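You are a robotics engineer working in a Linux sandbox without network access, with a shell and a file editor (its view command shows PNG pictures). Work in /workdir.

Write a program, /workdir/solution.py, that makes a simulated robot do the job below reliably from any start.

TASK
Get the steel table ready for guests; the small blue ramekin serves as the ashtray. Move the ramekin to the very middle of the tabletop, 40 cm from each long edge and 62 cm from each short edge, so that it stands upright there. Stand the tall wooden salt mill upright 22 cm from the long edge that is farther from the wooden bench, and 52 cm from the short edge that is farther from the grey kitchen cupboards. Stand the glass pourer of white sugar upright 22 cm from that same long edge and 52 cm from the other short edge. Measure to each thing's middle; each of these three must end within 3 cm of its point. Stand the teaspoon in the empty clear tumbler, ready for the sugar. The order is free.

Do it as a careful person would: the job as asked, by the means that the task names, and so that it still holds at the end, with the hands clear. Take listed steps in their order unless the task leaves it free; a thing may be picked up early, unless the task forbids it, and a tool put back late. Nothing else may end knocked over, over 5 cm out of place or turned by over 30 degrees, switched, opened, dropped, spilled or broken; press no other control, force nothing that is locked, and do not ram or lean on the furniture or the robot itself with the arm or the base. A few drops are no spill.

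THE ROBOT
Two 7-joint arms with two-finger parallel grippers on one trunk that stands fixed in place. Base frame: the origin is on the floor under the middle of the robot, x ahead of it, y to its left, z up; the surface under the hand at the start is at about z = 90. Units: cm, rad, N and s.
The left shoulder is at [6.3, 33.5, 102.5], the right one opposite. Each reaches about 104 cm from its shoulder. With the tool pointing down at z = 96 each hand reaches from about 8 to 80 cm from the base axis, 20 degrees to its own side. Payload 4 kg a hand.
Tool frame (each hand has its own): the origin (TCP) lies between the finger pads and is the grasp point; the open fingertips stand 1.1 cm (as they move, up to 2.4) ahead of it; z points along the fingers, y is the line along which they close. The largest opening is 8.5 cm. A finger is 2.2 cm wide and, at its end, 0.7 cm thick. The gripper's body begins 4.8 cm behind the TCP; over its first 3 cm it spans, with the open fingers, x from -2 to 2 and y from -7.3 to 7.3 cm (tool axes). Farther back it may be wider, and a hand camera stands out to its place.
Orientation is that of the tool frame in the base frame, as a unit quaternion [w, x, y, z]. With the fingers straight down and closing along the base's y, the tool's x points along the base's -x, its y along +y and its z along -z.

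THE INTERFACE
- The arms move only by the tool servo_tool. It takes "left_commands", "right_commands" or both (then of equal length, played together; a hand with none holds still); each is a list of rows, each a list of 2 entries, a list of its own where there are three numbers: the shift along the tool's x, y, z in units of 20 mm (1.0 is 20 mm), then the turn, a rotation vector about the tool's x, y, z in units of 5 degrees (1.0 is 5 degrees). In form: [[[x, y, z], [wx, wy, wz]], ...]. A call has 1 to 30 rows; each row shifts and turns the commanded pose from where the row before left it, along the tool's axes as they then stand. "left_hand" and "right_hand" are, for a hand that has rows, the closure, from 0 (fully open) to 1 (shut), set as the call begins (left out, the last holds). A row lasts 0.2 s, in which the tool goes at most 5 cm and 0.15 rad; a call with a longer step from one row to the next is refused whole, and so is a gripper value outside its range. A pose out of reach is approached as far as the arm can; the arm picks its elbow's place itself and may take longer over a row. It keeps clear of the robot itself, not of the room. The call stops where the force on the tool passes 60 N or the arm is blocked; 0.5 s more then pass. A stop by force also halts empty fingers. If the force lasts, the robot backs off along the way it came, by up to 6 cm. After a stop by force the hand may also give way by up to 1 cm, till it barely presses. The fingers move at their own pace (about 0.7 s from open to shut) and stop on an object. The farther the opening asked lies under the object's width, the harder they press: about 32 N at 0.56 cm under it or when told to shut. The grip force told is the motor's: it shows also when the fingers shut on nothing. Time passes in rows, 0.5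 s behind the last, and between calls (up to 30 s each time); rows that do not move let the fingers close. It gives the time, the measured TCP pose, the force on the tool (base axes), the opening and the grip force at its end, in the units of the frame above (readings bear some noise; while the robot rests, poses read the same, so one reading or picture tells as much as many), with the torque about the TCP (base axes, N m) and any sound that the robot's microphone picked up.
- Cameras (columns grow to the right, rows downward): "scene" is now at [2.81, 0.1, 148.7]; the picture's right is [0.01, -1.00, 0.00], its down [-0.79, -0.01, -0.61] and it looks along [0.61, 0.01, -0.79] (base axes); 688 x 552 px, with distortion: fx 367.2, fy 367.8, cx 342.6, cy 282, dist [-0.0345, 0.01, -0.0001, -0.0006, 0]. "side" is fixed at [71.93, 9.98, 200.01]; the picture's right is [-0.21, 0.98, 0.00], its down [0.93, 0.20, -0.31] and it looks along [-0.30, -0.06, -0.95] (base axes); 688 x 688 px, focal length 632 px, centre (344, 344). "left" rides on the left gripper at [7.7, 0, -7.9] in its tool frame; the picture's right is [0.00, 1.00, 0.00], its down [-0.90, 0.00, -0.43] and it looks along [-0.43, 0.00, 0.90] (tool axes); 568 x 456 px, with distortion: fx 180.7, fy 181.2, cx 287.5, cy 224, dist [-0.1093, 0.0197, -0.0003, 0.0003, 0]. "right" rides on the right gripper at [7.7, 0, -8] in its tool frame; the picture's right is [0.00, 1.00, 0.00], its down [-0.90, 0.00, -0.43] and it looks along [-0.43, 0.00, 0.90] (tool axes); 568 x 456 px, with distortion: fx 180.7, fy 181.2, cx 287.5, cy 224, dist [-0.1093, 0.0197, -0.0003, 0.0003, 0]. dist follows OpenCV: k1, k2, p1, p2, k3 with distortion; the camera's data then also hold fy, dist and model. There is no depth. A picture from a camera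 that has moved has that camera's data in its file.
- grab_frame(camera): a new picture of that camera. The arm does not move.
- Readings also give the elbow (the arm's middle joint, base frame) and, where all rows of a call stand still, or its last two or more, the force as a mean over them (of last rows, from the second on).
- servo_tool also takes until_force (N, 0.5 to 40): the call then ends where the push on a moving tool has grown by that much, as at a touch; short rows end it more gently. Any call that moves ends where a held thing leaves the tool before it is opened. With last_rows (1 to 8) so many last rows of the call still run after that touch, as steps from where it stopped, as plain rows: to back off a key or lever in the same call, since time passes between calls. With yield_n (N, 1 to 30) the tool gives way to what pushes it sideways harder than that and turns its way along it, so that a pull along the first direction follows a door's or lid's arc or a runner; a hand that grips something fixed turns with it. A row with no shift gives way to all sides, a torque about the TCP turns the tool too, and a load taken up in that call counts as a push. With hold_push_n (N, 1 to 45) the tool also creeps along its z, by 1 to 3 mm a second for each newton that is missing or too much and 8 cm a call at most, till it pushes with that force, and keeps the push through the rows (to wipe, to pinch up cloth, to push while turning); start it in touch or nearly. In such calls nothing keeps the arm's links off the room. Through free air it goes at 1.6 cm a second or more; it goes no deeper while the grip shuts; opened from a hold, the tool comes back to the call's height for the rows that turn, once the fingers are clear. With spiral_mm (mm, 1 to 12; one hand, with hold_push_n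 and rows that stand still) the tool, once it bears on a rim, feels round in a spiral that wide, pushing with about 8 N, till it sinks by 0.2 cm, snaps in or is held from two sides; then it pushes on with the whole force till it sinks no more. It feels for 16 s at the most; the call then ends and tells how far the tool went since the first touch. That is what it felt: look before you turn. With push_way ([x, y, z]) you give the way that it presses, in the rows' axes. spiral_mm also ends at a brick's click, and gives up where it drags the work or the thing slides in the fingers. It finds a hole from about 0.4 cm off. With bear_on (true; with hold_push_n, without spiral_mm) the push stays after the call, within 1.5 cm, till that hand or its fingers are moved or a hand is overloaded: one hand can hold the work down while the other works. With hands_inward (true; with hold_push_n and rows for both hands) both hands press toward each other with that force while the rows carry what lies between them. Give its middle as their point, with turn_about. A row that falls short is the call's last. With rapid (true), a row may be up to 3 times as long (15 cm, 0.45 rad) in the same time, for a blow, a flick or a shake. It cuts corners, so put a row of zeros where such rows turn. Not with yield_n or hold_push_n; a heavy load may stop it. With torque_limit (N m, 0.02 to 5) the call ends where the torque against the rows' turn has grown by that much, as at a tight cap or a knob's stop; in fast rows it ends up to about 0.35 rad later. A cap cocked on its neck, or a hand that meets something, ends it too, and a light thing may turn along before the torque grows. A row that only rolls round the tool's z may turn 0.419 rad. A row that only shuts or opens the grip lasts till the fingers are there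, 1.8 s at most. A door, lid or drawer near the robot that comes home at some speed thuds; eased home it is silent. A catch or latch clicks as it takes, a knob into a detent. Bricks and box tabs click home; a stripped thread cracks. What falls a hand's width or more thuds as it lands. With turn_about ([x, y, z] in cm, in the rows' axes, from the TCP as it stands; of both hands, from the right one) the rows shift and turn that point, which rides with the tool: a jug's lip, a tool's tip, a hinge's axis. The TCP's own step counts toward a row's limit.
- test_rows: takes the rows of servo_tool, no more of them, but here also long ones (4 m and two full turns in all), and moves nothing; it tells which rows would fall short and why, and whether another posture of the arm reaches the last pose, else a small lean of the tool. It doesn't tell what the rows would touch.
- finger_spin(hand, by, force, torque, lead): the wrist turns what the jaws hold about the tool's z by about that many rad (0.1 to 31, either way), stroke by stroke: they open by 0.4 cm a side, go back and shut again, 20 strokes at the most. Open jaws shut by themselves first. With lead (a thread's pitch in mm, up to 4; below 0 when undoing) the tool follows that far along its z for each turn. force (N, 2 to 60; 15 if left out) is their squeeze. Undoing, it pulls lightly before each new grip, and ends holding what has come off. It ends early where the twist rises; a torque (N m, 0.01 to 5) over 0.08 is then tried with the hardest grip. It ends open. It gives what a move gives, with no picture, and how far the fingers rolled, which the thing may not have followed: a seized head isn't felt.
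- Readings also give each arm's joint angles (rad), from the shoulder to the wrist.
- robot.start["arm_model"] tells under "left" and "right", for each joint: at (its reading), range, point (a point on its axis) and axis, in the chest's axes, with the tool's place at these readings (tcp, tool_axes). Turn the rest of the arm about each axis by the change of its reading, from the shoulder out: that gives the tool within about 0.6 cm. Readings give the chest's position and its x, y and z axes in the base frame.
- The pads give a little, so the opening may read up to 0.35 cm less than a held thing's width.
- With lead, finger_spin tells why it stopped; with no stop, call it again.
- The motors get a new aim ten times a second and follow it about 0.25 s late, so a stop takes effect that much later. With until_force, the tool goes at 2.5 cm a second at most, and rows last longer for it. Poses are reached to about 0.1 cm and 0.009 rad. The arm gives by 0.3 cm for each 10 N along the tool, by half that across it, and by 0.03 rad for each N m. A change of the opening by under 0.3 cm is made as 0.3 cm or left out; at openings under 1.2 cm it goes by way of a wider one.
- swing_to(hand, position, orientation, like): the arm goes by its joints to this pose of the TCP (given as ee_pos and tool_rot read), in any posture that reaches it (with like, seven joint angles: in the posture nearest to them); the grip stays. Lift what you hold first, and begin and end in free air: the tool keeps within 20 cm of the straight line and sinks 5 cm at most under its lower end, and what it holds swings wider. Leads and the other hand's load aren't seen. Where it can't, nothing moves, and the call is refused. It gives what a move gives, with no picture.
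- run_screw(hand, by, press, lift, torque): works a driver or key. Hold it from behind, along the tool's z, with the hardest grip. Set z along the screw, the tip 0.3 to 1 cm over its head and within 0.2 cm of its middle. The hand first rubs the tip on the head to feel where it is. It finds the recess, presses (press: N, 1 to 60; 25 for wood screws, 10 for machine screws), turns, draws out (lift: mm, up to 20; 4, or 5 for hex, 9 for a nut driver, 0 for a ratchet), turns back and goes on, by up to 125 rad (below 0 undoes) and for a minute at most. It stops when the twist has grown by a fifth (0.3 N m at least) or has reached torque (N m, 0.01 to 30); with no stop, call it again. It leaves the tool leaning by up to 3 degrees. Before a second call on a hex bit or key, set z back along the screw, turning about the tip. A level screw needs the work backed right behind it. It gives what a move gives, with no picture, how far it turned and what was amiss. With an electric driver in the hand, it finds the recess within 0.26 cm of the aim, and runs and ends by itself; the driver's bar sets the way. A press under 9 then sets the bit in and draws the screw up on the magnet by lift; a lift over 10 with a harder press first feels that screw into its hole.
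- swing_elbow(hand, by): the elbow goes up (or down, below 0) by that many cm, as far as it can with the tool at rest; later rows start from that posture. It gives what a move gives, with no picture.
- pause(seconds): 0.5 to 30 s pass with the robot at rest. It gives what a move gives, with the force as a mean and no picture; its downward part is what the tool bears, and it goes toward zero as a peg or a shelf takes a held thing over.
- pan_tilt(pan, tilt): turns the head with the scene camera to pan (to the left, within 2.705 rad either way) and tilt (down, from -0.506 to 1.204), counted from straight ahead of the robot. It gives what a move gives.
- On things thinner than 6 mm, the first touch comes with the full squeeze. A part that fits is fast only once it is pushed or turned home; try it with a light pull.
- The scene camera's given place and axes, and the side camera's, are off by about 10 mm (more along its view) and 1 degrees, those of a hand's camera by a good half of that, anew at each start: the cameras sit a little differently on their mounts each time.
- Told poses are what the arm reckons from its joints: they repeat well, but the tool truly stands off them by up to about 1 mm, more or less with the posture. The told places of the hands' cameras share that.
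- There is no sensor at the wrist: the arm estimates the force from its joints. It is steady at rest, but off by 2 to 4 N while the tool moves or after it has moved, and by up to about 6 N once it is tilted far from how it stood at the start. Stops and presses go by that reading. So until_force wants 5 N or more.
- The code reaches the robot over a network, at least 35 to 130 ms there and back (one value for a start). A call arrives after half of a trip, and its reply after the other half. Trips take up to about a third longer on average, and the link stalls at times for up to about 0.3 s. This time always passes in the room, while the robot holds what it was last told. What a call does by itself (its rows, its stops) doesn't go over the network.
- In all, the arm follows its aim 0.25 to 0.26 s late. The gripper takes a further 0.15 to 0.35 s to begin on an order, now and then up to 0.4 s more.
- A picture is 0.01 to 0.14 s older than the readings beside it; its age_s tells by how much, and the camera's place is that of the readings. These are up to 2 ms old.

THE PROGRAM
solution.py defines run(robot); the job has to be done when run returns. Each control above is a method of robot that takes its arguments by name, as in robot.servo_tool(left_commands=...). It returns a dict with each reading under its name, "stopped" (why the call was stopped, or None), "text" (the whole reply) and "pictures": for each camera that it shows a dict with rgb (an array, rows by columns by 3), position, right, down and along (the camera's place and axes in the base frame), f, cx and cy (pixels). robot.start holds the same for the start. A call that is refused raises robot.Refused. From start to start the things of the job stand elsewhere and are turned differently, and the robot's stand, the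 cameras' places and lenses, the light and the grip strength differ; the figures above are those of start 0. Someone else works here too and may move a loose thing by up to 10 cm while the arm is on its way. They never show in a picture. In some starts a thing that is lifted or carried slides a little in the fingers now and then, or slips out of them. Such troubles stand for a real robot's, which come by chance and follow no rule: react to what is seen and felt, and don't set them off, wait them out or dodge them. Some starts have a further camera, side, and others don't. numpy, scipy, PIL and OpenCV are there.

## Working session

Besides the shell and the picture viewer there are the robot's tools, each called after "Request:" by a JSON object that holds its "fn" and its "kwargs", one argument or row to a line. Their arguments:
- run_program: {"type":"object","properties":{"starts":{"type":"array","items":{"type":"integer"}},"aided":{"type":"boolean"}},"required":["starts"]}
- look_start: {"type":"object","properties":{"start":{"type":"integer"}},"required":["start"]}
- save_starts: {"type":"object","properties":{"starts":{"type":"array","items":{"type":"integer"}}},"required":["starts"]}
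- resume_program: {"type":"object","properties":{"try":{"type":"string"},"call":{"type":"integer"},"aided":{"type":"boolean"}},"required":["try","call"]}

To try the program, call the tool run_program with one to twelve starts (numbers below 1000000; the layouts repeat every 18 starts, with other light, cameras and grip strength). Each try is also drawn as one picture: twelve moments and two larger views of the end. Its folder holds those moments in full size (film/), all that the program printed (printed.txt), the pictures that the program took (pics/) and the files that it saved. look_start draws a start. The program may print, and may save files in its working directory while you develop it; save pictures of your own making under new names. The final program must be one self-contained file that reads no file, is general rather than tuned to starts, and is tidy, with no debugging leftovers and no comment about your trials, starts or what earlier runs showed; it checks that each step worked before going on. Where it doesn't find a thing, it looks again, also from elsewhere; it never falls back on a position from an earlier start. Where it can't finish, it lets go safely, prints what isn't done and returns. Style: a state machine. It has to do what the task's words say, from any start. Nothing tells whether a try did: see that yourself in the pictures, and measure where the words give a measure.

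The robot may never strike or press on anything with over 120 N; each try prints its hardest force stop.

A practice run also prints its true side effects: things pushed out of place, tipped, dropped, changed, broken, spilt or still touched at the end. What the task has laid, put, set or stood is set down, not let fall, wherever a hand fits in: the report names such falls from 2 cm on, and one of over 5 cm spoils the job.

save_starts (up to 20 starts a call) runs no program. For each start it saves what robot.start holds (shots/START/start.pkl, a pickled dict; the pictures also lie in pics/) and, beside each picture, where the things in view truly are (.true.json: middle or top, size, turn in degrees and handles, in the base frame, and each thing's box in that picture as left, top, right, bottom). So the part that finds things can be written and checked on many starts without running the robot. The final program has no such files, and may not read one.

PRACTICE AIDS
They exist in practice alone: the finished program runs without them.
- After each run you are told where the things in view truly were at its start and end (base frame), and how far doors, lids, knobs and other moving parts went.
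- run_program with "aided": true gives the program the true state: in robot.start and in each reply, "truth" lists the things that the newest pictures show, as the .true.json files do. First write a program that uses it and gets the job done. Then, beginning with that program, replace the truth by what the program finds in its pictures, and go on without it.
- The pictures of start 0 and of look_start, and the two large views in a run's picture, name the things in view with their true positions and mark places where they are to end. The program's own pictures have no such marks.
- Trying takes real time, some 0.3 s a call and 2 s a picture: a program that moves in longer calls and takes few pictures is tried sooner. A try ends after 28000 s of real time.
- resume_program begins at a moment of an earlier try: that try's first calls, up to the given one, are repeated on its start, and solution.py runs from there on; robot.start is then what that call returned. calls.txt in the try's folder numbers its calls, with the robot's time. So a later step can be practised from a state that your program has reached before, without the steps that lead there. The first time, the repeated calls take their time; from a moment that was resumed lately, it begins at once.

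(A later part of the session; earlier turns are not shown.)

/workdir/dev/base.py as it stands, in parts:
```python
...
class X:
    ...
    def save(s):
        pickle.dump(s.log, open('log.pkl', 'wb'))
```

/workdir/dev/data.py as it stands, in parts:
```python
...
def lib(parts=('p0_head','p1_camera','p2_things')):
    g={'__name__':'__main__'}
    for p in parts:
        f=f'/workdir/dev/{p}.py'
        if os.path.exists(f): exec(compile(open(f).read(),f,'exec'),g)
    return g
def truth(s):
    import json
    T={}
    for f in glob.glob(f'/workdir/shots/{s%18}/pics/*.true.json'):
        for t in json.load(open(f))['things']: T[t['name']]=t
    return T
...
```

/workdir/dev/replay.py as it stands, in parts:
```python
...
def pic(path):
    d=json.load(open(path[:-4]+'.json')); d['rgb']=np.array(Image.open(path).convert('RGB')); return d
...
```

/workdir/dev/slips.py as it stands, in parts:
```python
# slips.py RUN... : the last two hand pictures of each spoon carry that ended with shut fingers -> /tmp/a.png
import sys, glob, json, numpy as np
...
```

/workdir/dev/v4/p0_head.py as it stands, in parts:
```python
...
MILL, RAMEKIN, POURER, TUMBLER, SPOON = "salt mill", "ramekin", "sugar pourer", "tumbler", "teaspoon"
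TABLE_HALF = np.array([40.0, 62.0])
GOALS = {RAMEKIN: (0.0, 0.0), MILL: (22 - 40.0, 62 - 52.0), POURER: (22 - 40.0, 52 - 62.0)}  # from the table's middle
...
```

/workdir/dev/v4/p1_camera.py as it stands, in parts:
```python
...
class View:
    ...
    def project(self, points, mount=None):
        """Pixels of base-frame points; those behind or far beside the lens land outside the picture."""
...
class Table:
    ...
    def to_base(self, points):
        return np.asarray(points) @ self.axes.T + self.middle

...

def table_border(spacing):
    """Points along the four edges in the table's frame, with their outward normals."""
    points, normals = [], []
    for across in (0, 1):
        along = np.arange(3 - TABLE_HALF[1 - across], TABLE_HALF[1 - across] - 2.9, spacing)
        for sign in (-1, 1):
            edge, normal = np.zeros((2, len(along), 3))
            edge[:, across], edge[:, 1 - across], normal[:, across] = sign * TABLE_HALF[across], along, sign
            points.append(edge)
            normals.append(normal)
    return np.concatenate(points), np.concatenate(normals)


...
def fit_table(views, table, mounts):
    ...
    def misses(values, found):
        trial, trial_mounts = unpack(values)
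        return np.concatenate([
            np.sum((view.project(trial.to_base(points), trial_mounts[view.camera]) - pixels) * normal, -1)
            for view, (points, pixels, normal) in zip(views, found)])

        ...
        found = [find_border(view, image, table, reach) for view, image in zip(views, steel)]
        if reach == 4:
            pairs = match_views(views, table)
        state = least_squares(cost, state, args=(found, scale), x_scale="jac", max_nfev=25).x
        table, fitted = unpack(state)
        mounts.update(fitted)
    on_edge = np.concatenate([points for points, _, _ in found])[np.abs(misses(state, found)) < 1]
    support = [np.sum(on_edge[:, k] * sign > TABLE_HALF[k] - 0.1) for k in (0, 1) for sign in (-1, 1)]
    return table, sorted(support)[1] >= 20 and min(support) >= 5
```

```bash
cd /workdir/dev; cat p5_job.py
```

```text
# ---------------------------------------------------------------- the job

SURVEY_STOPS = ((38, 30, 123, -math.pi / 2, 0.0), (44, 24, 126, 0.0, 0.56), (52, 29, 126, 0.0, 0.56),
                (40, 32, 126, 0.0, 0.56))  # for the left hand; the right one mirrors it
LOOKOUTS = ((-28, 14), (-28, -14), (-28, 42), (-28, -42), (-6, -42), (-6, -14), (-6, 14), (-6, 42))  # on the table
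HEAD_AHEAD, HEAD_TURNS = (0.0, 0.9), ((0.45, 0.95), (-0.45, 0.95))
MOST_TRIES, MOST_REROUTES, MOST_REFUSALS = 14, 6, 3


@dataclass
class Tabletop:
    """What is known of the table: where it stands, the job's things on it, and the clutter."""
    table: Table
    things: dict
    spoon_home: bool = False
    clutter: Clutter = None
    last_spots: dict = field(default_factory=dict)

    @property
    def wanted(self):
        return [name for name in SHAPES if not (name == SPOON and self.spoon_home)]

    @property
    def missing(self):
        return [name for name in self.wanted if name not in self.things]

    def without(self, *names):
        return replace(self, things={name: sighting for name, sighting in self.things.items() if name not in names})

    def after(self, plan):
        """The table as it will be once a plan has been carried out."""
        pose = plan.hold.thing_poses(plan.release)
        if hangs(pose):
            return replace(self.without(SPOON), spoon_home=True)
        return replace(self, things={**self.things, plan.name: Sighting(pose)})

    def goal(self, name):
        return self.table.to_base([*GOALS[name], 0])[:2]

    def is_done(self, name, tolerance=1.6):
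        if name == SPOON:
            return self.spoon_home and TUMBLER in self.things
        sighting = self.things.get(name)
        return bool(sighting and not sighting.lying and np.linalg.norm(sighting.xy - self.goal(name)) < tolerance)

    def map_clutter(self, cloud):
        """Takes for clutter whatever rises from the table away from the job's things and their goals."""
        named_poses = [(name, sighting.pose) for name, sighting in self.things.items()]
        self.clutter = Clutter(cloud, named_poses + [(name, self.targets(name)[0]) for name in GOALS], self.table)

    def gap(self, points, without):
        """The distance from points to the nearest thing or clutter."""
        gap = self.clutter.distance(points, SPOON in without) if self.clutter else np.full(points.shape[:-1], 99.0)
        for name, sighting in self.things.items():
            if name not in without:
                gap = np.minimum(gap, body_distance(name, sighting.pose, points))
                if name == TUMBLER and self.spoon_home:
                    gap = np.minimum(gap, body_distance(name, sighting.pose, points - 3 * UP) - 2.5)
        return gap

    def targets(self, name):
        """The poses in which a thing may be let go at its goal."""
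        if name != SPOON:
            return resting_poses(name, self.goal(name), full_circle(24), self.table)
        if TUMBLER not in self.things:
            return np.zeros((0, 5))
        return np.concatenate([spoon_in_tumbler(self.things[TUMBLER], self.table, full_circle(24), [slant],
                                                [4 * math.tan(slant)], [0]) for slant in (0.36, 0.48)])

    def spare_targets(self, name, near, keep_clear=()):
        """Poses at a few free spots near a point, off the other things' goals and clear of the given balls."""
        shape = SHAPES[name]
        spots = np.append(near, self.table.z + 2) + grid_of(*[np.arange(-30.0, 31, 3)] * 2, [0.0])
        room = shape.height / 2 if name == SPOON else shape.radius
        free = (self.table.margin(spots) > room + 1.5) & (self.gap(spots, (name,)) > room + 2.5)
        for other in GOALS.keys() - {name}:
            free &= np.linalg.norm(spots[:, :2] - self.goal(other), axis=1) > room + 7
        for ball in keep_clear:
            if ball[2] - ball[3] < self.table.z + shape.height + 1:
                free &= np.linalg.norm(spots[:, :2] - ball[:2], axis=1) > room + ball[3] + 2
        spots = spots[free, :2]
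        nearest = spots[np.argsort(np.linalg.norm(spots - near, axis=1))[:36:5]]
        return resting_poses(name, nearest, full_circle(24), self.table)

    def handier_targets(self, name):
        """Spare poses that bring a thing well toward the middle of the robot's edge, or a toppled one upright."""
        front, sighting = self.table.to_base([-28, 0, 0])[:2], self.things[name]
        if sighting.lying and name != SPOON:
            return self.spare_targets(name, sighting.xy)
        targets = self.spare_targets(name, front)
        return targets[np.linalg.norm(targets[:, :2] - front, axis=1) < np.linalg.norm(sighting.xy - front) - 8]

    def spots(self, name, reach):
        """The free spots of the table, within reach of where a thing was last seen."""
        spots = self.table.to_base(grid_of(np.arange(-39.5, 30, 0.6), np.arange(-61.5, 62, 0.6), [1.0]))
        if name in self.things:
            spots = spots[np.linalg.norm(spots[:, :2] - self.things[name].xy, axis=1) < reach]
        return spots[self.clutter.distance(spots, name == SPOON) > 0, :2] if self.clutter else spots[:, :2]

    def toppling_spots(self, name):
        """The free spots that a thing may have fallen and rolled to from where it last was."""
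        spots = self.spots(name, np.inf)[::2]
        spots = spots[np.linalg.norm(spots - self.last_spots.get(name, np.inf), axis=1) < 30]
        return spots[self.gap(np.insert(spots, 2, self.table.z + 3, axis=1), (name,)) > 2]

    def look_for(self, names, evidences, reach=np.inf):
        """Sightings of those things that the views show, where they were or within reach of there."""
        seen, near = {}, {}

        def accept(name, sighting):
            seen[name] = sighting
            for evidence in evidences:
                if name != TUMBLER:
                    evidence.hide(hull_points(name, sighting.pose))

        for name in names:
            near[name] = best_of(refine(name, e, self.things[name].pose) for e in evidences if name in self.things)
            if near[name].score > SHAPES[name].least_score + 0.08:
                accept(name, near[name])
        for name in [name for name in names if name not in seen]:
            spots, least = self.spots(name, reach), SHAPES[name].least_score
            for other in seen.values():
                spots = spots[np.linalg.norm(spots - other.xy, axis=1) > 4]
            found = best_of(search(name, e, spots, self.table) for e in evidences)
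            may_lie = name in (MILL, POURER) and (reach == np.inf or self.things[name].lying)
            if may_lie and max(found.score, near[name].score) < least:
                found = best_of(search(name, e, self.toppling_spots(name), self.table, lying=True) for e in evidences)
                least *= 0.9
            if found.score > max(least, near[name].score + 0.1):
                accept(name, found)
            elif near[name].score > 0.6 * least:
                accept(name, near[name])
        debug(None, "seen", {name: seen.get(name) for name in names})
        return seen

    def shows_spoon_home(self, evidence):
        """Whether a hand's view shows the spoon standing in the tumbler, with either face up."""
        poses = np.concatenate([
            spoon_in_tumbler(self.things[TUMBLER], self.table, full_circle(60), face * np.arange(0.3, 0.8, 0.08),
                             face * np.arange(0, 2.6, 0.6), np.arange(-1.5, 1.6, 0.5)) for face in (1, -1)])
        debug(None, "home", best_pose(SPOON, evidence, poses))
        return best_pose(SPOON, evidence, poses).score > 0.23


class State(Enum):
    MEASURE = auto()
    SURVEY = auto()
    LOOK_AGAIN = auto()
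    CHOOSE = auto()
    DOUBT = auto()
    APPROACH = auto()
    AIM = auto()
    CLOSE_IN = auto()
    GRIP = auto()
    CARRY = auto()
    REROUTE = auto()
    ABANDON = auto()
    SET_DOWN = auto()
    INSERT = auto()
    RISE = auto()
    LET_GO = auto()
    CHECK_SPOON = auto()
    FINISH = auto()
    END = auto()


class Job:
    """The state machine; each state's method does one step, checks it and returns the next state."""

    def __init__(self, robot):
        self.link = Link(robot)
        self.arms = self.link.arms
        self.top = self.cloud = self.plan = self.likeness = None
        self.tries = dict.fromkeys((SPOON, RAMEKIN, MILL, POURER), 0)
        self.lookouts, self.misses, self.refuted, self.doubted, self.set_aside = [], [], {}, set(), set()
        self.reroutes, self.firm, self.surveyed = 0, True, False

    def run(self):
        state, refusals = State.MEASURE, 0
        while state is not State.END:
            debug(self, state)
            try:
                state = getattr(self, state.name.lower())()
            except self.link.robot.Refused as refusal:
                print("A call was refused:", refusal)
                refusals += 1
                if self.holding() and refusals <= 2 * MOST_REFUSALS:
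                    state = State.REROUTE if refusals <= MOST_REFUSALS else State.ABANDON
                else:
                    state = State.SURVEY if self.top and refusals <= MOST_REFUSALS else State.FINISH

    # -- helpers

    def planner(self, least_gap):
        return Planner(self.top, self.arms, least_gap, self.misses)

    def next_plan(self, names, movable):
        """A move for these things: with room to spare, else a tight one, else one to a handier spot."""
        roomy, tight = self.planner(0.6), self.planner(-0.4)
        return first_followed(itertools.chain(
            roomy.proposals(names, movable), tight.proposals(names, movable),
            (plan for name in names for plan in tight.plans(name, self.top.handier_targets(name)))))

    def evidence(self, camera):
        evidence = Evidence(self.link.view(camera), self.top.table)
        for arm in self.arms:
            if arm.name != camera:
                evidence.hide_balls(arm.balls())
        return evidence

    def disturbed(self, evidences, names):
        """Notes which of the things clearly stand elsewhere now, and tells whether there are any."""
        things = self.top.things
        seen = self.top.look_for([name for name in SHAPES if name in names and name in things], evidences, 12)
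        moved = {name: sighting for name, sighting in seen.items()
                 if sighting.differs(things[name]) and sighting.score > SHAPES[name].least_score + 0.12}
        things.update(moved)
        return bool(moved)

    def holding(self):
        if self.plan is None:
            return False
        least, most = HELD_WIDTHS[self.plan.name]
        return least < self.plan.arm.opening < most

    def missed(self):
        """Notes that the grip didn't come off, so that the next one differs; every third time it distrusts the spot."""
        name = self.plan.name
        self.misses.append(self.plan)
        if sum(miss.name == name for miss in self.misses) % 3 == 0:
            self.refuted[name] = self.top.things[name].xy
        return State.LET_GO

    def load_pose(self):
        return self.plan.hold.thing_poses(self.plan.arm.pose)

    def slid(self, view):
        """Whether the held thing looks different in the hand's camera than it did at the last look."""
        before, self.likeness = self.likeness, Likeness(view, hull_points(self.plan.name, self.load_pose()))
        debug(self, "like", before and round(before.match(view), 2))
        return before is not None and self.plan.name != SPOON and before.match(view) < 0.6

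    def note_left(self):
        """Takes the thing that was held to be on the table under the hand, until it has been seen."""
        name, pose = self.plan.name, self.load_pose()
        self.top.things[name] = Sighting(resting_poses(name, pose[:2], pose[3:4], self.top.table)[0])

    def travel(self, arm, goal):
        """Takes an empty hand to a pose over the top of everything. Returns why that stopped, or None."""
        route = self.planner(-1.0).travel(arm, goal)
        if route is None:
            route = [shifted(arm.pose, max(self.top.table.z + 27 - arm.pose[2], 0) * UP), goal]
        return next(filter(None, map(arm.move, route)), None)

    def park(self, arms):
        for arm in arms:
            if not arm.parked and self.travel(arm, arm.park):
                arm.move(shifted(arm.pose, 5 * UP))
                self.travel(arm, arm.park)
            if arm.parked:
                arm.unwind()

    def look_down_on(self, spot):
        """The view of the hand that gets its camera over a spot most easily, or else as near as it can."""
        shorts, yaws, leans = grid_of((0, 10, 20, 30), full_circle(12), (0.1, 0.3, 0.5, 0.7)).T
        places = np.insert(spot - np.outer(shorts, unit(spot)), 2, self.top.table.z + 27, axis=1)
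        poses = np.column_stack([places - 6 * heading(yaws), yaws, leans])
        strains = np.array([arm.strain(poses[:, None]) for arm in self.arms]) + 0.5 * np.abs(leans - 0.4) + shorts / 12
        which, best = np.unravel_index(strains.argmin(), strains.shape)
        self.park([self.arms[1 - which]])
        self.travel(self.arms[which], poses[best])
        return self.evidence(self.arms[which].name)

    # -- states

    def measure(self):
        """Finds the tabletop, the cameras' mounting errors and the clutter from a few views of each hand."""
        link = self.link
        views = [View(arm.name, link.robot.start["pictures"][arm.name], link.mounts) for arm in self.arms]
        for stop in SURVEY_STOPS:
            link.move({arm: np.multiply(stop, [1, arm.side, 1, arm.side, 1]) for arm in self.arms})
            views += [link.view(arm.name) for arm in self.arms]
        link.move({arm: arm.park for arm in self.arms})
        views.append(link.turn_head(*HEAD_AHEAD))
        table, confirmed = fit_table(views, guess_table(views[-1]), link.mounts)
        if not confirmed:
            views += [link.turn_head(*turn) for turn in (*HEAD_TURNS, HEAD_AHEAD)]
            table, confirmed = fit_table(views, guess_table(views[-1]), link.mounts)
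        debug(self, "table", table.middle, table.yaw, confirmed)
        if not confirmed:
            print("The tabletop's edges were not found.")
            return State.FINISH
        self.cloud = np.concatenate([stereo_points(views[k], [views[k + 2], views[k + 4]], table) for k in (4, 5)])
        self.top = Tabletop(table, {})
        return State.SURVEY

    def survey(self):
        """Takes the hands out of the way and looks the whole table over."""
        self.park(self.arms)
        top, self.surveyed = self.top, True
        top.last_spots.update({name: sighting.xy for name, sighting in top.things.items()})
        top.things = {name: sighting for name, sighting in top.look_for(top.wanted, [self.evidence("scene")]).items()
                      if np.linalg.norm(sighting.xy - self.refuted.get(name, np.inf)) > 2}
        self.lookouts = [top.last_spots[name] for name in top.missing if name in top.last_spots]
        self.lookouts += [top.table.to_base([*spot, 0])[:2] for spot in LOOKOUTS]
        return State.LOOK_AGAIN if top.missing else State.CHOOSE

    def look_again(self):
        """Looks for what is missing with a hand's camera, from over one spot after another."""
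        top, evidence = self.top, self.look_down_on(self.lookouts.pop(0))
        for name in top.things.keys() - {TUMBLER}:
            evidence.hide(hull_points(name, top.things[name].pose))
        top.things.update(top.look_for(top.missing, [evidence]))
        if top.missing and self.lookouts:
            return State.LOOK_AGAIN
        self.park(self.arms)
        return State.CHOOSE

    def choose(self):
        """Picks the next move. A thing is taken off its goal once at most to make room, and then goes back last."""
        top = self.top
        if top.clutter is None:
            top.map_clutter(self.cloud)
        known = [name for name, tries in self.tries.items() if tries < MOST_TRIES and name in top.things]
        movable = [name for name in known if not (name in self.set_aside and top.is_done(name))]
        waiting = [name for name in known if not top.is_done(name) and len(top.targets(name))]
        self.plan = (self.next_plan([name for name in waiting if name not in self.set_aside], movable)
                     or self.next_plan([name for name in waiting if name in self.set_aside], movable))
        if self.plan is None:
            return State.DOUBT if self.surveyed else State.SURVEY
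        if top.is_done(self.plan.name):
            self.set_aside.add(self.plan.name)
        self.tries[self.plan.name] += 1
        self.reroutes, self.firm, self.likeness, self.surveyed = 0, True, None, False
        debug(self, self.plan)
        return State.APPROACH

    def doubt(self):
        """With no move left, what isn't done may have been seen wrongly; once, a hand has to find it anew."""
        names = {name for name in self.tries if not self.top.is_done(name)}
        if SPOON in names:
            names.add(TUMBLER)
        names &= self.top.things.keys() - self.doubted
        self.doubted |= names
        self.refuted.update({name: self.top.things[name].xy for name in names})
        return State.SURVEY if names else State.FINISH

    def approach(self):
        """Brings the open hand over the thing, with a look round before it sinks."""
        plan, arm = self.plan, self.plan.arm
        self.park([other for other in self.arms if other is not arm])
        if arm.move(plan.approach.pop(0)):
            return State.SURVEY
        if not plan.approach:
            return State.AIM
        if len(plan.approach) == 1 and self.disturbed([self.evidence(arm.name), self.evidence("scene")], SHAPES):
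            return State.CHOOSE
        return State.APPROACH

    def aim(self):
        """Measures the thing from close by and corrects the grasp; the other things have to be where they were."""
        plan, arm, top = self.plan, self.plan.arm, self.top
        hand, expected = self.evidence(arm.name), top.things[plan.name]
        sighting = top.look_for([plan.name], [hand], 12).get(plan.name)
        if sighting is None:
            self.refuted[plan.name] = expected.xy
            self.misses.append(plan)
            return State.SURVEY
        top.things[plan.name] = sighting
        if self.disturbed([hand, self.evidence("scene")], SHAPES.keys() - {plan.name}) or sighting.differs(expected):
            return State.CHOOSE
        grasp = grasp_poses(plan.name, sighting, plan.grip, plan.grasp[3:4], top.table)[0]
        plan.grasp = np.array([*grasp[:3], plan.grasp[3] + wrap(grasp[3] - plan.grasp[3]), grasp[4]])
        return State.CLOSE_IN

    def close_in(self):
        """Brings the fingertips near the thing and looks whether it is still there."""
        plan, arm, top = self.plan, self.plan.arm, self.top
        arm.set_opening(OPENINGS[plan.name])
        if arm.move(backed_off(plan.grasp, LAST_LOOK), 1.5):
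            return self.missed()
        sighting = top.look_for([plan.name], [self.evidence(arm.name)], 12).get(plan.name)
        if sighting is None or sighting.differs(top.things[plan.name], 1.1):
            top.things[plan.name] = sighting or top.things[plan.name]
            return self.missed()
        return State.GRIP

    def grip(self):
        """Goes in gently and shuts the fingers; for the spoon they first feel for the table."""
        plan, arm = self.plan, self.plan.arm
        if plan.name == SPOON:
            arm.move(shifted(plan.grasp, 0.8 * UP), 0.5, until_force=9)
            arm.move(shifted(plan.grasp, -0.9 * UP), 0.12, until_force=6)
        else:
            arm.move(plan.grasp, 0.5, until_force=9)
        debug(self, "down", plan.grasp)
        if np.linalg.norm(arm.pose[:3] - plan.grasp[:3]) > 0.9:
            return self.missed()
        arm.set_opening(0)
        debug(self, "shut")
        if not self.holding():
            return self.missed()
        self.slid(self.link.view(arm.name))
        del self.top.things[plan.name]
        self.refuted.pop(plan.name, None)
        plan.carry.insert(0, shifted(arm.pose, 2 * UP))
        return State.CARRY

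    def carry(self):
        """One leg of the way, then a look at the load and at the other things."""
        plan, arm = self.plan, self.plan.arm
        stopped = arm.move(plan.carry.pop(0), CARRY_STEP)
        debug(self, "leg", stopped)
        evidences = [self.evidence(arm.name), self.evidence("scene")]
        if not self.holding():
            return State.RISE
        if self.slid(evidences[0].view) and plan.carry:
            self.firm, stopped = False, "the load slid"
        for evidence in evidences:
            evidence.hide(hull_points(plan.name, self.load_pose()))
        if self.disturbed(evidences, SHAPES) or stopped:
            return State.REROUTE
        if plan.carry:
            return State.CARRY
        return State.INSERT if hangs(plan.hold.thing_poses(plan.release)) else State.SET_DOWN

    def reroute(self):
        """Finds a new way for the held thing: to its goal while the grip is firm, or else to a spare spot."""
        top, plan = self.top, self.plan
        self.reroutes += 1
        choices = [top.spare_targets(plan.name, self.load_pose()[:2])] if self.reroutes <= MOST_REROUTES else []
        if self.firm and self.reroutes <= MOST_REROUTES / 2:
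            choices.insert(0, top.targets(plan.name))
        new_plan = first_followed(onward for targets in choices for least_gap in (0.6, -1.0)
                                  for onward in self.planner(least_gap).onward_plans(plan, targets))
        if new_plan is None:
            return State.ABANDON
        self.plan = new_plan
        debug(self, self.plan)
        return State.CARRY

    def abandon(self):
        """With no way on, the held thing is to go straight down."""
        plan = self.plan
        height = hull_points(plan.name, self.load_pose())[:, 2].min() - self.top.table.z
        plan.release = shifted(plan.arm.pose, -height * UP)
        return State.SET_DOWN

    def set_down(self):
        """Lowers the thing till the table bears it; a touch that comes early or not at all is felt for once more."""
        plan, arm = self.plan, self.plan.arm
        for depth in (1.2, 4.5):
            touched = arm.move(shifted(plan.release, -depth * UP), 0.25, until_force=7)
            debug(self, "set", plan.release, touched)
            if touched and arm.pose[2] < plan.release[2] + 1:
                break
        self.note_left()
        return State.LET_GO

    def insert(self):
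        """Lowers the spoon into the tumbler; if it meets something high up, it is drawn out for another try."""
        plan, arm = self.plan, self.plan.arm
        entry = arm.pose
        arm.move(plan.release, 0.5, until_force=8)
        debug(self, "set", plan.release, str(self.link.readings["stopped"]))
        if self.holding() and arm.pose[2] > plan.release[2] + 3.5:
            arm.move(entry, 1.0)
            return State.REROUTE
        return State.LET_GO

    def rise(self):
        """After a thing has slipped out, lifts the shut fingers clear of it before they open."""
        arm = self.plan.arm
        print("The", self.plan.name, "slipped out of the fingers.")
        self.note_left()
        arm.move(shifted(arm.pose, 5 * UP), 1.5)
        return State.LET_GO

    def let_go(self):
        """Opens the fingers and backs off."""
        plan, arm = self.plan, self.plan.arm
        at_tumbler = plan.name == SPOON and hangs(self.load_pose())
        arm.set_opening(max(RELEASE_OPENINGS[plan.name], arm.opening))
        arm.move(backed_off(arm.pose, HOVER), 1.5)
        arm.set_opening(WIDE_OPEN)
        return State.CHECK_SPOON if at_tumbler and TUMBLER in self.top.things else State.SURVEY

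    def check_spoon(self):
        """Looks whether the spoon stands in the tumbler: from where the hand is, then from above."""
        top = self.top
        for from_above in (False, True):
            hand = self.look_down_on(top.things[TUMBLER].xy) if from_above else self.evidence(self.plan.arm.name)
            if top.shows_spoon_home(hand):
                self.top = replace(top.without(SPOON), spoon_home=True)
                break
        return State.SURVEY

    def finish(self):
        undone = [name for name in self.tries if not (self.top and self.top.is_done(name, 2.6))]
        print("Not done: " + ", ".join(undone) if undone else "The table is ready.")
        return State.END


def run(robot):
    Job(robot).run()
```

```bash
cd /workdir/dev; cat p3_arms.py; cat replay.py t_table.py; ls ../runs/025_start133 ../runs/025_start133/pics; cat ../runs/025_start133/printed.txt
```

```text
# ---------------------------------------------------------------- the arms

FREE_STEP, CARRY_STEP = 3.2, 1.8  # cm in a servo row


def fingertip(opening):
    """How far the fingertips stand ahead of the TCP."""
    return math.sqrt(5.7 ** 2 - (opening / 2 - 0.52) ** 2) - 3.25


def hand_balls(opening):
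    """Balls (x, y, z, radius) in the tool frame that cover fingers, gripper, cameras and wrist."""
    tip, half = fingertip(opening), opening / 2
    pairs = [(0, half + 0.5, tip - 1.0, 1.2), (0, half + 0.9, tip - 3.0, 1.4), (0, half + 1.5, tip - 5.3, 1.8),
             (0, 3.9 + 0.18 * opening, -7, 2.1), (0, 1.8, -7, 2.4), (5, 2.7, -16, 2.8)]
    singles = [(0, 0, -10, 4.3), (0, 0, -14, 4.6), (0, 0, -19, 5), (0, 0, -24, 5), (0, 0, -30, 5.5), (8, 0, -9, 2.6)]
    return np.array([(x, sign * y, z, r) for x, y, z, r in pairs for sign in (-1, 1)] + singles, float)


class Arm:
    """One arm: its readings, a model of its reach, and its moves."""

    def __init__(self, link, name):
        self.link, self.name, self.side = link, name, 1 if name == "left" else -1
        model = link.robot.start["arm_model"][name]
        shoulder, elbow, wrist = (np.array(model["point"][k]) for k in (1, 3, 5))
        self.shoulder = shoulder + link.readings["chest position"]
        self.lengths = [np.linalg.norm(a - b) for a, b in ((shoulder, elbow), (elbow, wrist), (wrist, model["tcp"]))]
        self.yaw = -self.side * math.pi
        self.park = np.array([25, 60 * self.side, 122, 0.95 * self.side, 0.2])

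    @property
    def opening(self):
        return self.link.readings[self.name + "_width"]

    @property
    def parked(self):
        return np.linalg.norm(self.pose[:3] - self.park[:3]) < 3

    @property
    def axes(self):
        w, x, y, z = self.link.readings[self.name + "_tool_rot"]
        return Rotation.from_quat([x, y, z, w]).as_matrix()

    @property
    def pose(self):
        axes = self.axes
        yaw = self.yaw + wrap(math.atan2(axes[0, 1], -axes[1, 1]) - self.yaw)
        lean = math.atan2(axes[:, 2] @ heading(yaw), -axes[2, 2])
        return np.array([*self.link.readings[self.name + "_ee_pos"], yaw, lean])

    def balls(self):
        """Balls in the base frame that cover the whole arm as it stands."""
        hand = hand_balls(self.opening)
        centres, elbow = placed(hand, self.pose), np.array(self.link.readings[self.name + "_elbow"])
        wrist = backed_off(self.pose, self.lengths[2])[:3]
        links = np.concatenate([np.linspace(self.shoulder, elbow, 9), np.linspace(elbow, wrist, 8)])
        return np.column_stack([np.concatenate([centres, links]), np.append(hand[:, 3], [6.0] * len(links))])

    def strain(self, poses):
        """How near the joints come to their ends along paths of poses, elbow up: 0 is easy, above 1 out of reach."""
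        upper, fore, hand = self.lengths
        axes = axes_of(poses)
        line = poses[..., :3] - hand * axes[..., 2] - self.shoulder
        span = np.linalg.norm(line, axis=-1, keepdims=True)
        along = line / span
        hinge = unit(np.cross(UP, along))
        rise = np.arccos(np.clip((upper ** 2 + span ** 2 - fore ** 2) / (2 * upper * span), -1, 1))
        forearm = unit(line - upper * (np.cos(rise) * along + np.sin(rise) * np.cross(along, hinge)))
        bend = np.cross(forearm, axes[..., 2])

        def turn(start, end, about):
            angle = np.arctan2(np.sum(np.cross(start, end) * about, -1), np.sum(start * end, -1))
            return np.abs(np.unwrap(angle, axis=-1))

        pitch = np.arctan2(np.linalg.norm(bend, axis=-1), np.sum(forearm * axes[..., 2], -1))
        ranges = ((span[..., 0], 66, 72.3), (span[..., 0], 32, 25.5), (np.hypot(line[..., 0], line[..., 1]), 20, 8),
                  (pitch, 1.7, 2.03), (pitch, 0.5, 0.12), (turn(hinge, bend, forearm), 1.5, 2.7),
                  (turn(bend, -axes[..., 1], axes[..., 2]), 2.2, 2.95))
        return np.max([np.maximum((value - easy) / (end - easy), 0) for value, easy, end in ranges], (0, -1))

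    def rows(self, poses):
        """The servo rows that lead from the measured pose through the given ones."""
        rows, place, axes = [], self.pose[:3], self.axes
        for pose, next_axes in zip(poses, axes_of(poses)):
            turn = Rotation.from_matrix(axes.T @ next_axes).as_rotvec()
            rows.append([((pose[:3] - place) @ axes / 2).tolist(), (turn / math.radians(5)).tolist()])
            place, axes = pose[:3], next_axes
        return rows

    def can_follow(self, waypoints):
        """Asks the robot whether the arm gets through the waypoints."""
        poses, last = [], self.pose
        for pose in waypoints:
            poses += list(np.linspace(last, pose, 2 + int(np.abs(pose - last)[3:].max() / 0.6))[1:])
            last = pose
        try:
            reply = self.link.robot.test_rows(**{self.name + "_commands": self.rows(np.array(poses[:30]))})
        except self.link.robot.Refused:
            return True
        debug(None, "test", self.name, reply["text"][:330].replace("\n", " "))
        return "would fall short" not in reply["text"]

    def move(self, goal, step=FREE_STEP, **options):
        return self.link.move({self: goal}, step, **options)

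    def set_opening(self, opening):
        closure, still = float(np.clip(1 - opening / WIDE_OPEN, 0, 1)), [[[0, 0, 0], [0, 0, 0]]]
        self.link.call("servo_tool", **{self.name + "_commands": still, self.name + "_hand": closure})

    def unwind(self):
        """Turns the shoulder's joints back if they have wound up against each other; the hand keeps its pose."""
        joints, place, turn = (np.array(self.link.readings[f"{self.name}_{reading}"])
                               for reading in ("joint angles", "ee_pos", "tool_rot"))
        if max(abs(joints[0]), abs(joints[2])) > 1.3:
            with contextlib.suppress(self.link.robot.Refused):
                self.link.call("swing_to", hand=self.name, position=place.tolist(), orientation=turn.tolist(),
                               like=(joints * [0, 0, 0, 1, 0, 1, 1]).tolist())


class Link:
    """The robot, with its latest readings."""

    def __init__(self, robot):
        self.robot, self.readings = robot, dict(robot.start)
        self.mounts = {camera: np.zeros(6) for camera in ("left", "right", "scene")}
        self.arms = [Arm(self, "left"), Arm(self, "right")]

    def call(self, control, **arguments):
        reply = getattr(self.robot, control)(**arguments)
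        self.readings.update(reply)
        return reply

    def view(self, camera):
        picture = self.call("grab_frame", camera=camera)["pictures"][camera]
        return View(camera, picture, self.mounts, self.readings.get(camera + "_width", WIDE_OPEN))

    def turn_head(self, pan, tilt):
        self.call("pan_tilt", pan=pan, tilt=tilt)
        return self.view("scene")

    def move(self, goals, step=FREE_STEP, **options):
        """Moves arms straight to their goal poses, easing in and out. Returns why that stopped, or None."""
        def rows_needed():
            gaps = [goal - arm.pose for arm, goal in goals.items()]
            return max(max(np.linalg.norm(g[:3]) / step, np.linalg.norm(g[3:]) / 0.085) for g in gaps)

        for calls_left in range(math.ceil((rows_needed() + 0.01) / 28), 0, -1):
            count = min(math.ceil(rows_needed() / calls_left) + 2, 30)
            speed = np.minimum(np.minimum(np.arange(count), np.arange(count)[::-1]) + 1, 3)
            shares = np.cumsum(speed)[:, None] / speed.sum() / calls_left
            rows = {arm.name + "_commands": arm.rows(arm.pose + shares * (goal - arm.pose))
                    for arm, goal in goals.items()}
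            stopped = self.call("servo_tool", **rows, **options)["stopped"]
            for arm in goals:
                arm.yaw = arm.pose[3]
            if stopped:
                return stopped
        gaps = [goal - arm.pose for arm, goal in goals.items()]
        return "fell short" if any(np.linalg.norm(g[:3]) > 1.0 or np.abs(g[3:]).max() > 0.06 for g in gaps) else None
from data import *; import json
from PIL import Image
ALL=('p0_head','p1_camera','p2_things','p3_arms','p4_plan','p5_job')
def pic(path):
    d=json.load(open(path[:-4]+'.json')); d['rgb']=np.array(Image.open(path).convert('RGB')); return d
def load_run(G,run):
    fs=[f for f in sorted(glob.glob(f'/workdir/runs/{run}/pics/*.png')) if 'side' not in f and not f.endswith('000_scene.png')]
    c=f'/workdir/runs/{run}/cal.pkl'
    mounts={c:np.zeros(6) for c in ('left','right','scene')}
    V=[G['View'](f.split('_')[-1][:-4],pic(f),mounts) for f in fs[:11]]
    if os.path.exists(c): tv,m=pickle.load(open(c,'rb')); mounts.update(m); return fs,V,G['Table'](*tv),mounts
    t,ok=G['fit_table'](V,G['guess_table'](V[10]),mounts)
    pickle.dump(([*t.middle[:2],t.yaw,t.z],mounts),open(c,'wb'))
    return fs,V,t,mounts
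def things(G,s):
    T=truth(s); t=G['Table'](0,0,0,90.)
    return {n:G['Sighting'](G['resting_poses'](n,np.array(T[n]['centre'][:2]),[np.radians(T[n]['yaw'])],t)[0]) for n in ('salt mill','ramekin','sugar pourer','tumbler','teaspoon')}
from data import *; import time
G=lib(); globals().update({k:v for k,v in G.items() if k!="__name__"})
np.set_printoptions(precision=2,suppress=True,linewidth=200)
for G['WE'],G['WM'] in [(0,0)]:
  out={}; E=[]
  for s in STARTS:
    L=log(s); mounts={c:np.zeros(6) for c in ('left','right','scene')}
    V=[View(d['cam'],d['pic'],mounts) for d in L]
    t0=time.time()
    g=guess_table(V[7])
    use=[0,1,3,4,5,6,7]
    t,ok=fit_table([V[i] for i in use],g,mounts)
    tr=np.array(truth(s)['steel table']['top'])
    E.append(np.r_[t.middle-tr,np.degrees(t.yaw),ok,time.time()-t0,mounts['left'][:3],mounts['right'][:3]])
    out[s]=(t.middle,t.yaw,mounts)
  print(G['WE'],G['WM'],np.mean(E,0),np.std(E,0))
print([(len(p[2]),round(float(np.median(abs(ray_misses(*p,mounts)))),2)) for p in match_views([V[i] for i in use],t)])
pickle.dump(out,open('/tmp/cal.pkl','wb'))
../runs/025_start133:
calls.txt
film
film.png
pics
printed.txt
solution.py

../runs/025_start133/pics:
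000_left.json
000_left.png
000_right.json
000_right.png
000_scene.json
000_scene.png
000_side.json
000_side.png
002_left.json
002_left.png
003_right.json
003_right.png
007_left.json
007_left.png
008_right.json
008_right.png
010_left.json
010_left.png
011_right.json
011_right.png
013_left.json
013_left.png
014_right.json
014_right.png
018_scene.json
018_scene.png
021_scene.json
021_scene.png
023_scene.json
023_scene.png
025_scene.json
025_scene.png
The tabletop's edges were not found.
Not done: teaspoon, ramekin, salt mill, sugar pourer
```

```bash
cd /workdir/dev; cat data.py; cat > t_133.py <<'EOF'
from replay import *
import sys
src=''.join(open(f'/workdir/dev/{p}.py').read() for p in ('p0_head','p1_camera'))
src=src.replace("    return table, sorted(support)","    globals()['LAST']=(support,found,misses(state,found))\n    return table, sorted(support)")
G={'__name__':'x'}; exec(src,G)
import cv2
run=sys.argv[1]
fs=[f for f in sorted(glob.glob(f'/workdir/runs/{run}/pics/*.png')) if 'side' not in f and not f.endswith('000_scene.png')]
mounts={c:np.zeros(6) for c in ('left','right','scene')}
V=[G['View'](f.split('_')[-1][:-4],pic(f),mounts) for f in fs[:14]]
print(truth(int(run.split('start')[1])%18)['steel table'])
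for n in (11,14):
    g=G['guess_table'](V[n-1]); print('guess',g.middle,g.yaw)
    t,ok=G['fit_table'](V[:n],g,mounts); print(t.middle,t.yaw,ok,G['LAST'][0]); print({k:v.round(3) for k,v in mounts.items()})
ims=[]
for v,(pts,pix,nor) in zip(V,G['LAST'][1]):
    im=v.rgb.astype(np.uint8).copy()
    for p in v.project(t.to_base(G['table_border'](1.5)[0])): cv2.circle(im,tuple(int(x) for x in np.clip(p,-999,9999)),1,(255,0,0),-1)
    for p in pix: cv2.circle(im,tuple(int(x) for x in p),2,(0,255,0),-1)
    ims.append(cv2.resize(im,(568,456)))
sel=[ims[i] for i in (2,3,4,5,10,12)]
Image.fromarray(np.vstack([np.hstack(sel[:3]),np.hstack(sel[3:])])).save('/tmp/a.png')
EOF
python3 t_133.py 025_start133
```

```text
import pickle, glob, os, sys, numpy as np
def lib(parts=('p0_head','p1_camera','p2_things')):
    g={'__name__':'__main__'}
    for p in parts:
        f=f'/workdir/dev/{p}.py'
        if os.path.exists(f): exec(compile(open(f).read(),f,'exec'),g)
    return g
def truth(s):
    import json
    T={}
    for f in glob.glob(f'/workdir/shots/{s%18}/pics/*.true.json'):
        for t in json.load(open(f))['things']: T[t['name']]=t
    return T
STARTS=[19,20,21,23,25,26,29,32,33,34]
def log(s): return pickle.load(open(f'/workdir/runs/004_start{s}/log.pkl','rb'))
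{'name': 'steel table', 'top': [65.0, -5.0, 90.0], 'size': [120.0, 76.0], 'yaw': -90.0}
guess [62. -1. 90.] -0.026179938779914945
[65.01873844 -4.60989496 89.79875153] 0.002470759678131679 False [np.int64(310), np.int64(461), np.int64(1), np.int64(283)]
{'left': array([-0.126, -0.42 , -0.267,  0.004,  0.001,  0.005]), 'right': array([-0.491,  0.081, -0.229, -0.002,  0.008,  0.007]), 'scene': array([ 0.376, -1.234, -0.437,  0.006,  0.022, -0.009])}
guess [65. -4. 90.] 0.026179938779914945
[65.03381421 -4.70165553 89.80039559] 0.0036202781894335476 False [np.int64(545), np.int64(642), np.int64(4), np.int64(359)]
{'left': array([-0.187, -0.413, -0.252,  0.004,  0.001,  0.006]), 'right': array([-0.464,  0.034, -0.218, -0.003,  0.008,  0.007]), 'scene': array([ 0.464, -1.142, -0.242,  0.008,  0.021, -0.01 ])}
```

View /tmp/a.png

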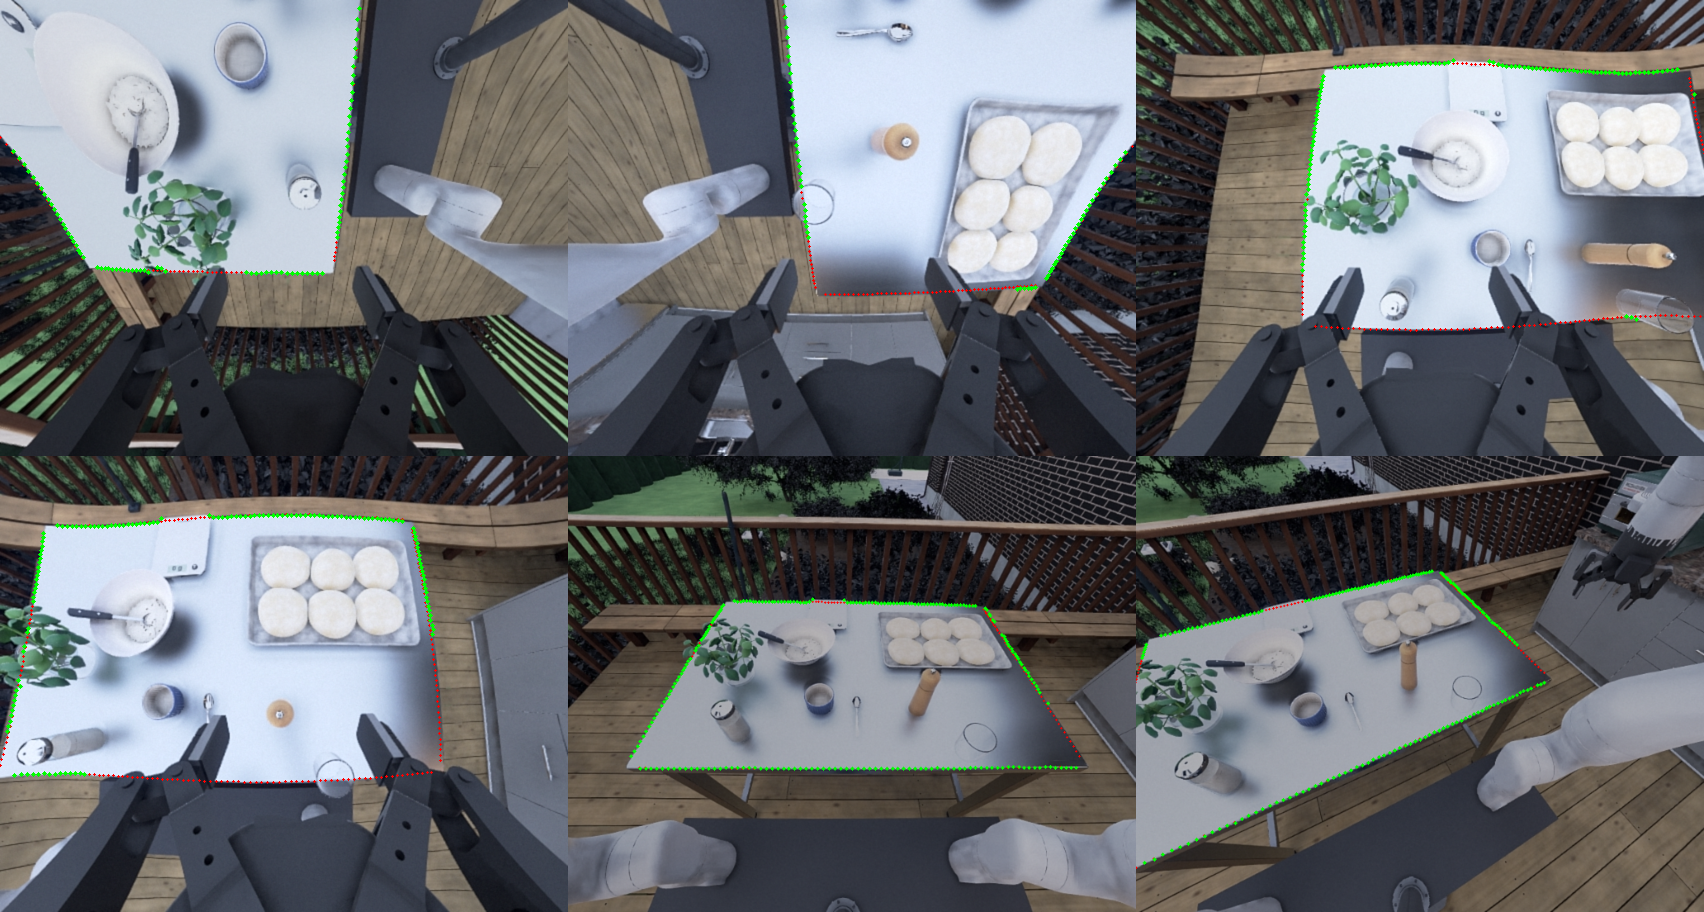

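```bash
cd /workdir/dev; cat > t_support.py <<'EOF'
from replay import *
import sys
from multiprocessing import Pool
src=''.join(open(f'/workdir/dev/{p}.py').read() for p in ('p0_head','p1_camera'))
import re
src=re.sub(r"\n    return table, (?=[^\n]*$)","\n    globals()['LAST']=(support,found,misses(state,found))\n    return table, ",src.rstrip())
G={'__name__':'x'}; exec(src,G)
def one(run):
    fs=[f for f in sorted(glob.glob(f'/workdir/runs/{run}/pics/*.png')) if 'side' not in f and not f.endswith('000_scene.png')]
    mounts={c:np.zeros(6) for c in ('left','right','scene')}
    V=[G['View'](f.split('_')[-1][:-4],pic(f),mounts) for f in fs[:11]]
    tr=np.array(truth(int(run.split('start')[1])%18)['steel table']['top'])
    g=G['guess_table'](V[10]); t,ok=G['fit_table'](V,g,mounts)
    sup,found,m=G['LAST']; P=np.concatenate([p for p,_,_ in found]); H=G['TABLE_HALF']
    med=[np.median(m[P[:,k]*s>H[k]-0.1]) if (P[:,k]*s>H[k]-0.1).any() else np.nan for k in (0,1) for s in (-1,1)]
    cnt=[int((P[:,k]*s>H[k]-0.1).sum()) for k in (0,1) for s in (-1,1)]
    return f"{run} {ok} err {np.round(t.middle-tr,2)} yaw {np.degrees(t.yaw):.2f} guess {np.round(g.middle-tr,0)[:2]} sup {[int(x) for x in sup]} found {cnt} med {np.round(med,1)}"
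runs=[os.path.basename(d) for p in sys.argv[1:] for d in sorted(glob.glob(f'/workdir/runs/{p}*'))]
with Pool(2) as p:
    for r in p.imap(one,runs): print(r,flush=True)
EOF
OMP_NUM_THREADS=1 timeout 560 python3 t_support.py 025 024 023
```

```text
025_start132 True err [ 0.09  0.61 -0.12] yaw 0.08 guess [2. 0.] sup [382, 450, 9, 284] found [425, 460, 210, 290] med [ 0.2  0.2 -2.6 -0.1]
025_start133 False err [ 0.02  0.39 -0.2 ] yaw 0.14 guess [-3.  4.] sup [310, 461, 1, 283] found [353, 512, 142, 298] med [ 0.3  0.5 -2.4 -0.1]
025_start134 False err [ 0.18  0.48 -0.14] yaw 0.16 guess [ 1. -1.] sup [328, 472, 0, 214] found [359, 512, 237, 230] med [ 0.2  0.4 -2.4 -0.1]
025_start135 True err [ 0.26  0.29 -0.07] yaw 0.09 guess [2. 2.] sup [381, 320, 87, 302] found [427, 477, 211, 317] med [ 0.3  0.8 -1.1 -0.2]
025_start136 True err [ 0.3   0.15 -0.07] yaw 0.07 guess [ 0. -1.] sup [395, 443, 12, 264] found [421, 491, 212, 274] med [ 0.2  0.4 -1.7 -0.2]
025_start137 True err [ 0.26  0.51 -0.16] yaw 0.18 guess [0. 1.] sup [298, 458, 16, 290] found [352, 506, 171, 309] med [ 0.2  0.3 -2.5 -0.1]
025_start138 True err [ 0.25  0.2  -0.08] yaw 0.09 guess [3. 0.] sup [381, 236, 179, 288] found [421, 468, 222, 303] med [ 0.3  0.9 -0.7 -0.3]
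025_start139 True err [ 0.16  0.15 -0.07] yaw -0.14 guess [-1.  1.] sup [286, 242, 242, 237] found [396, 484, 257, 251] med [ 0.5  1.  -0.3 -0.2]
025_start140 True err [ 0.11  0.19 -0.02] yaw 0.08 guess [-2. -1.] sup [405, 428, 36, 232] found [427, 486, 215, 252] med [ 0.2  0.3 -1.7 -0.4]
025_start141 True err [ 0.25  0.37 -0.02] yaw 0.14 guess [-4.  1.] sup [473, 425, 47, 315] found [504, 458, 199, 324] med [ 0.1  0.3 -1.5 -0.3]
025_start142 True err [ 0.31  0.06 -0.05] yaw 0.03 guess [0. 0.] sup [406, 302, 147, 274] found [415, 472, 220, 294] med [ 0.3  0.7 -0.9 -0.2]
025_start143 True err [ 0.24  0.09 -0.08] yaw -0.07 guess [-2. -1.] sup [451, 396, 78, 282] found [507, 475, 226, 292] med [ 0.2  0.5 -1.1 -0.3]
024_start120 True err [ 0.28  0.12 -0.02] yaw 0.09 guess [2. 1.] sup [386, 338, 149, 245] found [442, 486, 235, 266] med [ 0.3  0.7 -0.9 -0.3]
024_start121 True err [ 0.17  0.18 -0.01] yaw 0.06 guess [1. 2.] sup [343, 181, 225, 218] found [388, 485, 236, 248] med [ 0.3  1.1 -0.5 -0.3]
024_start122 True err [ 0.13 -0.09 -0.11] yaw -0.07 guess [4. 5.] sup [404, 103, 183, 245] found [439, 498, 211, 263] med [ 0.2  1.2 -0.6 -0.3]
024_start123 True err [ 0.04  0.45 -0.08] yaw -0.06 guess [-4.  2.] sup [445, 422, 26, 327] found [493, 464, 193, 334] med [ 0.3  0.3 -1.7 -0.1]
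024_start124 True err [ 0.33  0.15 -0.09] yaw 0.07 guess [-1. -1.] sup [340, 357, 216, 286] found [417, 497, 236, 308] med [ 0.3  0.7 -0.5 -0.2]
024_start125 True err [ 0.18  0.21 -0.06] yaw -0.17 guess [-2.  3.] sup [406, 349, 161, 272] found [494, 475, 228, 292] med [ 0.3  0.6 -0.8 -0.4]
024_start126 True err [ 0.16  0.01 -0.13] yaw -0.21 guess [1. 4.] sup [299, 385, 190, 225] found [446, 513, 223, 264] med [ 0.6  0.5 -0.4 -0.3]
024_start127 False err [ 0.02  0.54 -0.03] yaw -0.05 guess [-2.  0.] sup [298, 479, 2, 220] found [367, 504, 236, 230] med [ 0.3  0.2 -2.4 -0.2]
024_start128 True err [ 0.1   0.31 -0.08] yaw -0.01 guess [4. 0.] sup [444, 333, 33, 213] found [476, 475, 222, 256] med [ 0.3  0.7 -1.4 -0.3]
024_start129 True err [ 0.4   0.19 -0.12] yaw 0.21 guess [2. 3.] sup [439, 421, 38, 316] found [498, 464, 196, 329] med [ 0.2  0.4 -1.4 -0.3]
024_start130 True err [ 0.22 -0.07 -0.11] yaw 0.12 guess [ 1. -1.] sup [363, 244, 216, 210] found [439, 505, 243, 227] med [ 0.3  1.  -0.2 -0.2]
024_start131 True err [ 0.28  0.09 -0.01] yaw 0.18 guess [0. 2.] sup [448, 400, 195, 203] found [473, 487, 249, 242] med [ 0.3  0.5 -0.7 -0.4]
023_start108 True err [ 0.05  0.18 -0.07] yaw -0.00 guess [2. 1.] sup [319, 247, 167, 251] found [425, 480, 232, 270] med [ 0.5  0.9 -0.7 -0.2]
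023_start109 True err [ 0.2  -0.03 -0.06] yaw 0.10 guess [-2.  1.] sup [293, 253, 228, 223] found [354, 542, 253, 242] med [ 0.4  0.9 -0.4 -0.5]
023_start110 True err [ 0.15  0.19 -0.06] yaw -0.11 guess [0. 3.] sup [369, 293, 200, 258] found [487, 476, 226, 298] med [ 0.3  0.8 -0.5 -0.2]
023_start111 True err [0.18 0.38 0.03] yaw -0.06 guess [0. 2.] sup [433, 443, 33, 241] found [472, 481, 183, 327] med [ 0.2  0.3 -1.5 -0.2]
023_start112 True err [ 0.21  0.28 -0.01] yaw 0.11 guess [1. 1.] sup [391, 442, 161, 210] found [419, 474, 223, 231] med [ 0.3  0.4 -0.8 -0.5]
023_start113 True err [ 0.07  0.18 -0.13] yaw -0.04 guess [-1.  3.] sup [392, 340, 48, 237] found [491, 490, 242, 253] med [ 0.4  0.7 -1.3 -0.3]
023_start114 False err [ 0.06  0.25 -0.12] yaw 0.04 guess [-1.  1.] sup [380, 435, 4, 241] found [431, 463, 216, 255] med [ 0.3  0.4 -2.1 -0.2]
023_start115 True err [ 0.21  0.26 -0.15] yaw 0.16 guess [-1. -1.] sup [276, 313, 45, 297] found [352, 526, 171, 322] med [ 0.5  0.9 -1.1 -0.2]
023_start116 True err [ 0.18  0.34 -0.01] yaw -0.10 guess [3. 3.] sup [291, 475, 47, 212] found [333, 503, 224, 219] med [ 0.4  0.3 -1.6 -0.3]
023_start117 True err [-0.    0.13 -0.13] yaw -0.28 guess [2. 3.] sup [298, 147, 138, 272] found [431, 489, 169, 313] med [ 0.6  1.2 -0.4 -0.3]
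023_start118 False err [ 0.09  0.4  -0.13] yaw -0.00 guess [-3.  1.] sup [391, 416, 1, 256] found [406, 469, 210, 267] med [ 0.2  0.4 -2.1 -0.2]
023_start119 True err [ 0.2   0.48 -0.12] yaw 0.07 guess [-1.  1.] sup [272, 467, 22, 290] found [346, 521, 161, 303] med [ 0.5  0.4 -1.9 -0.1]
```

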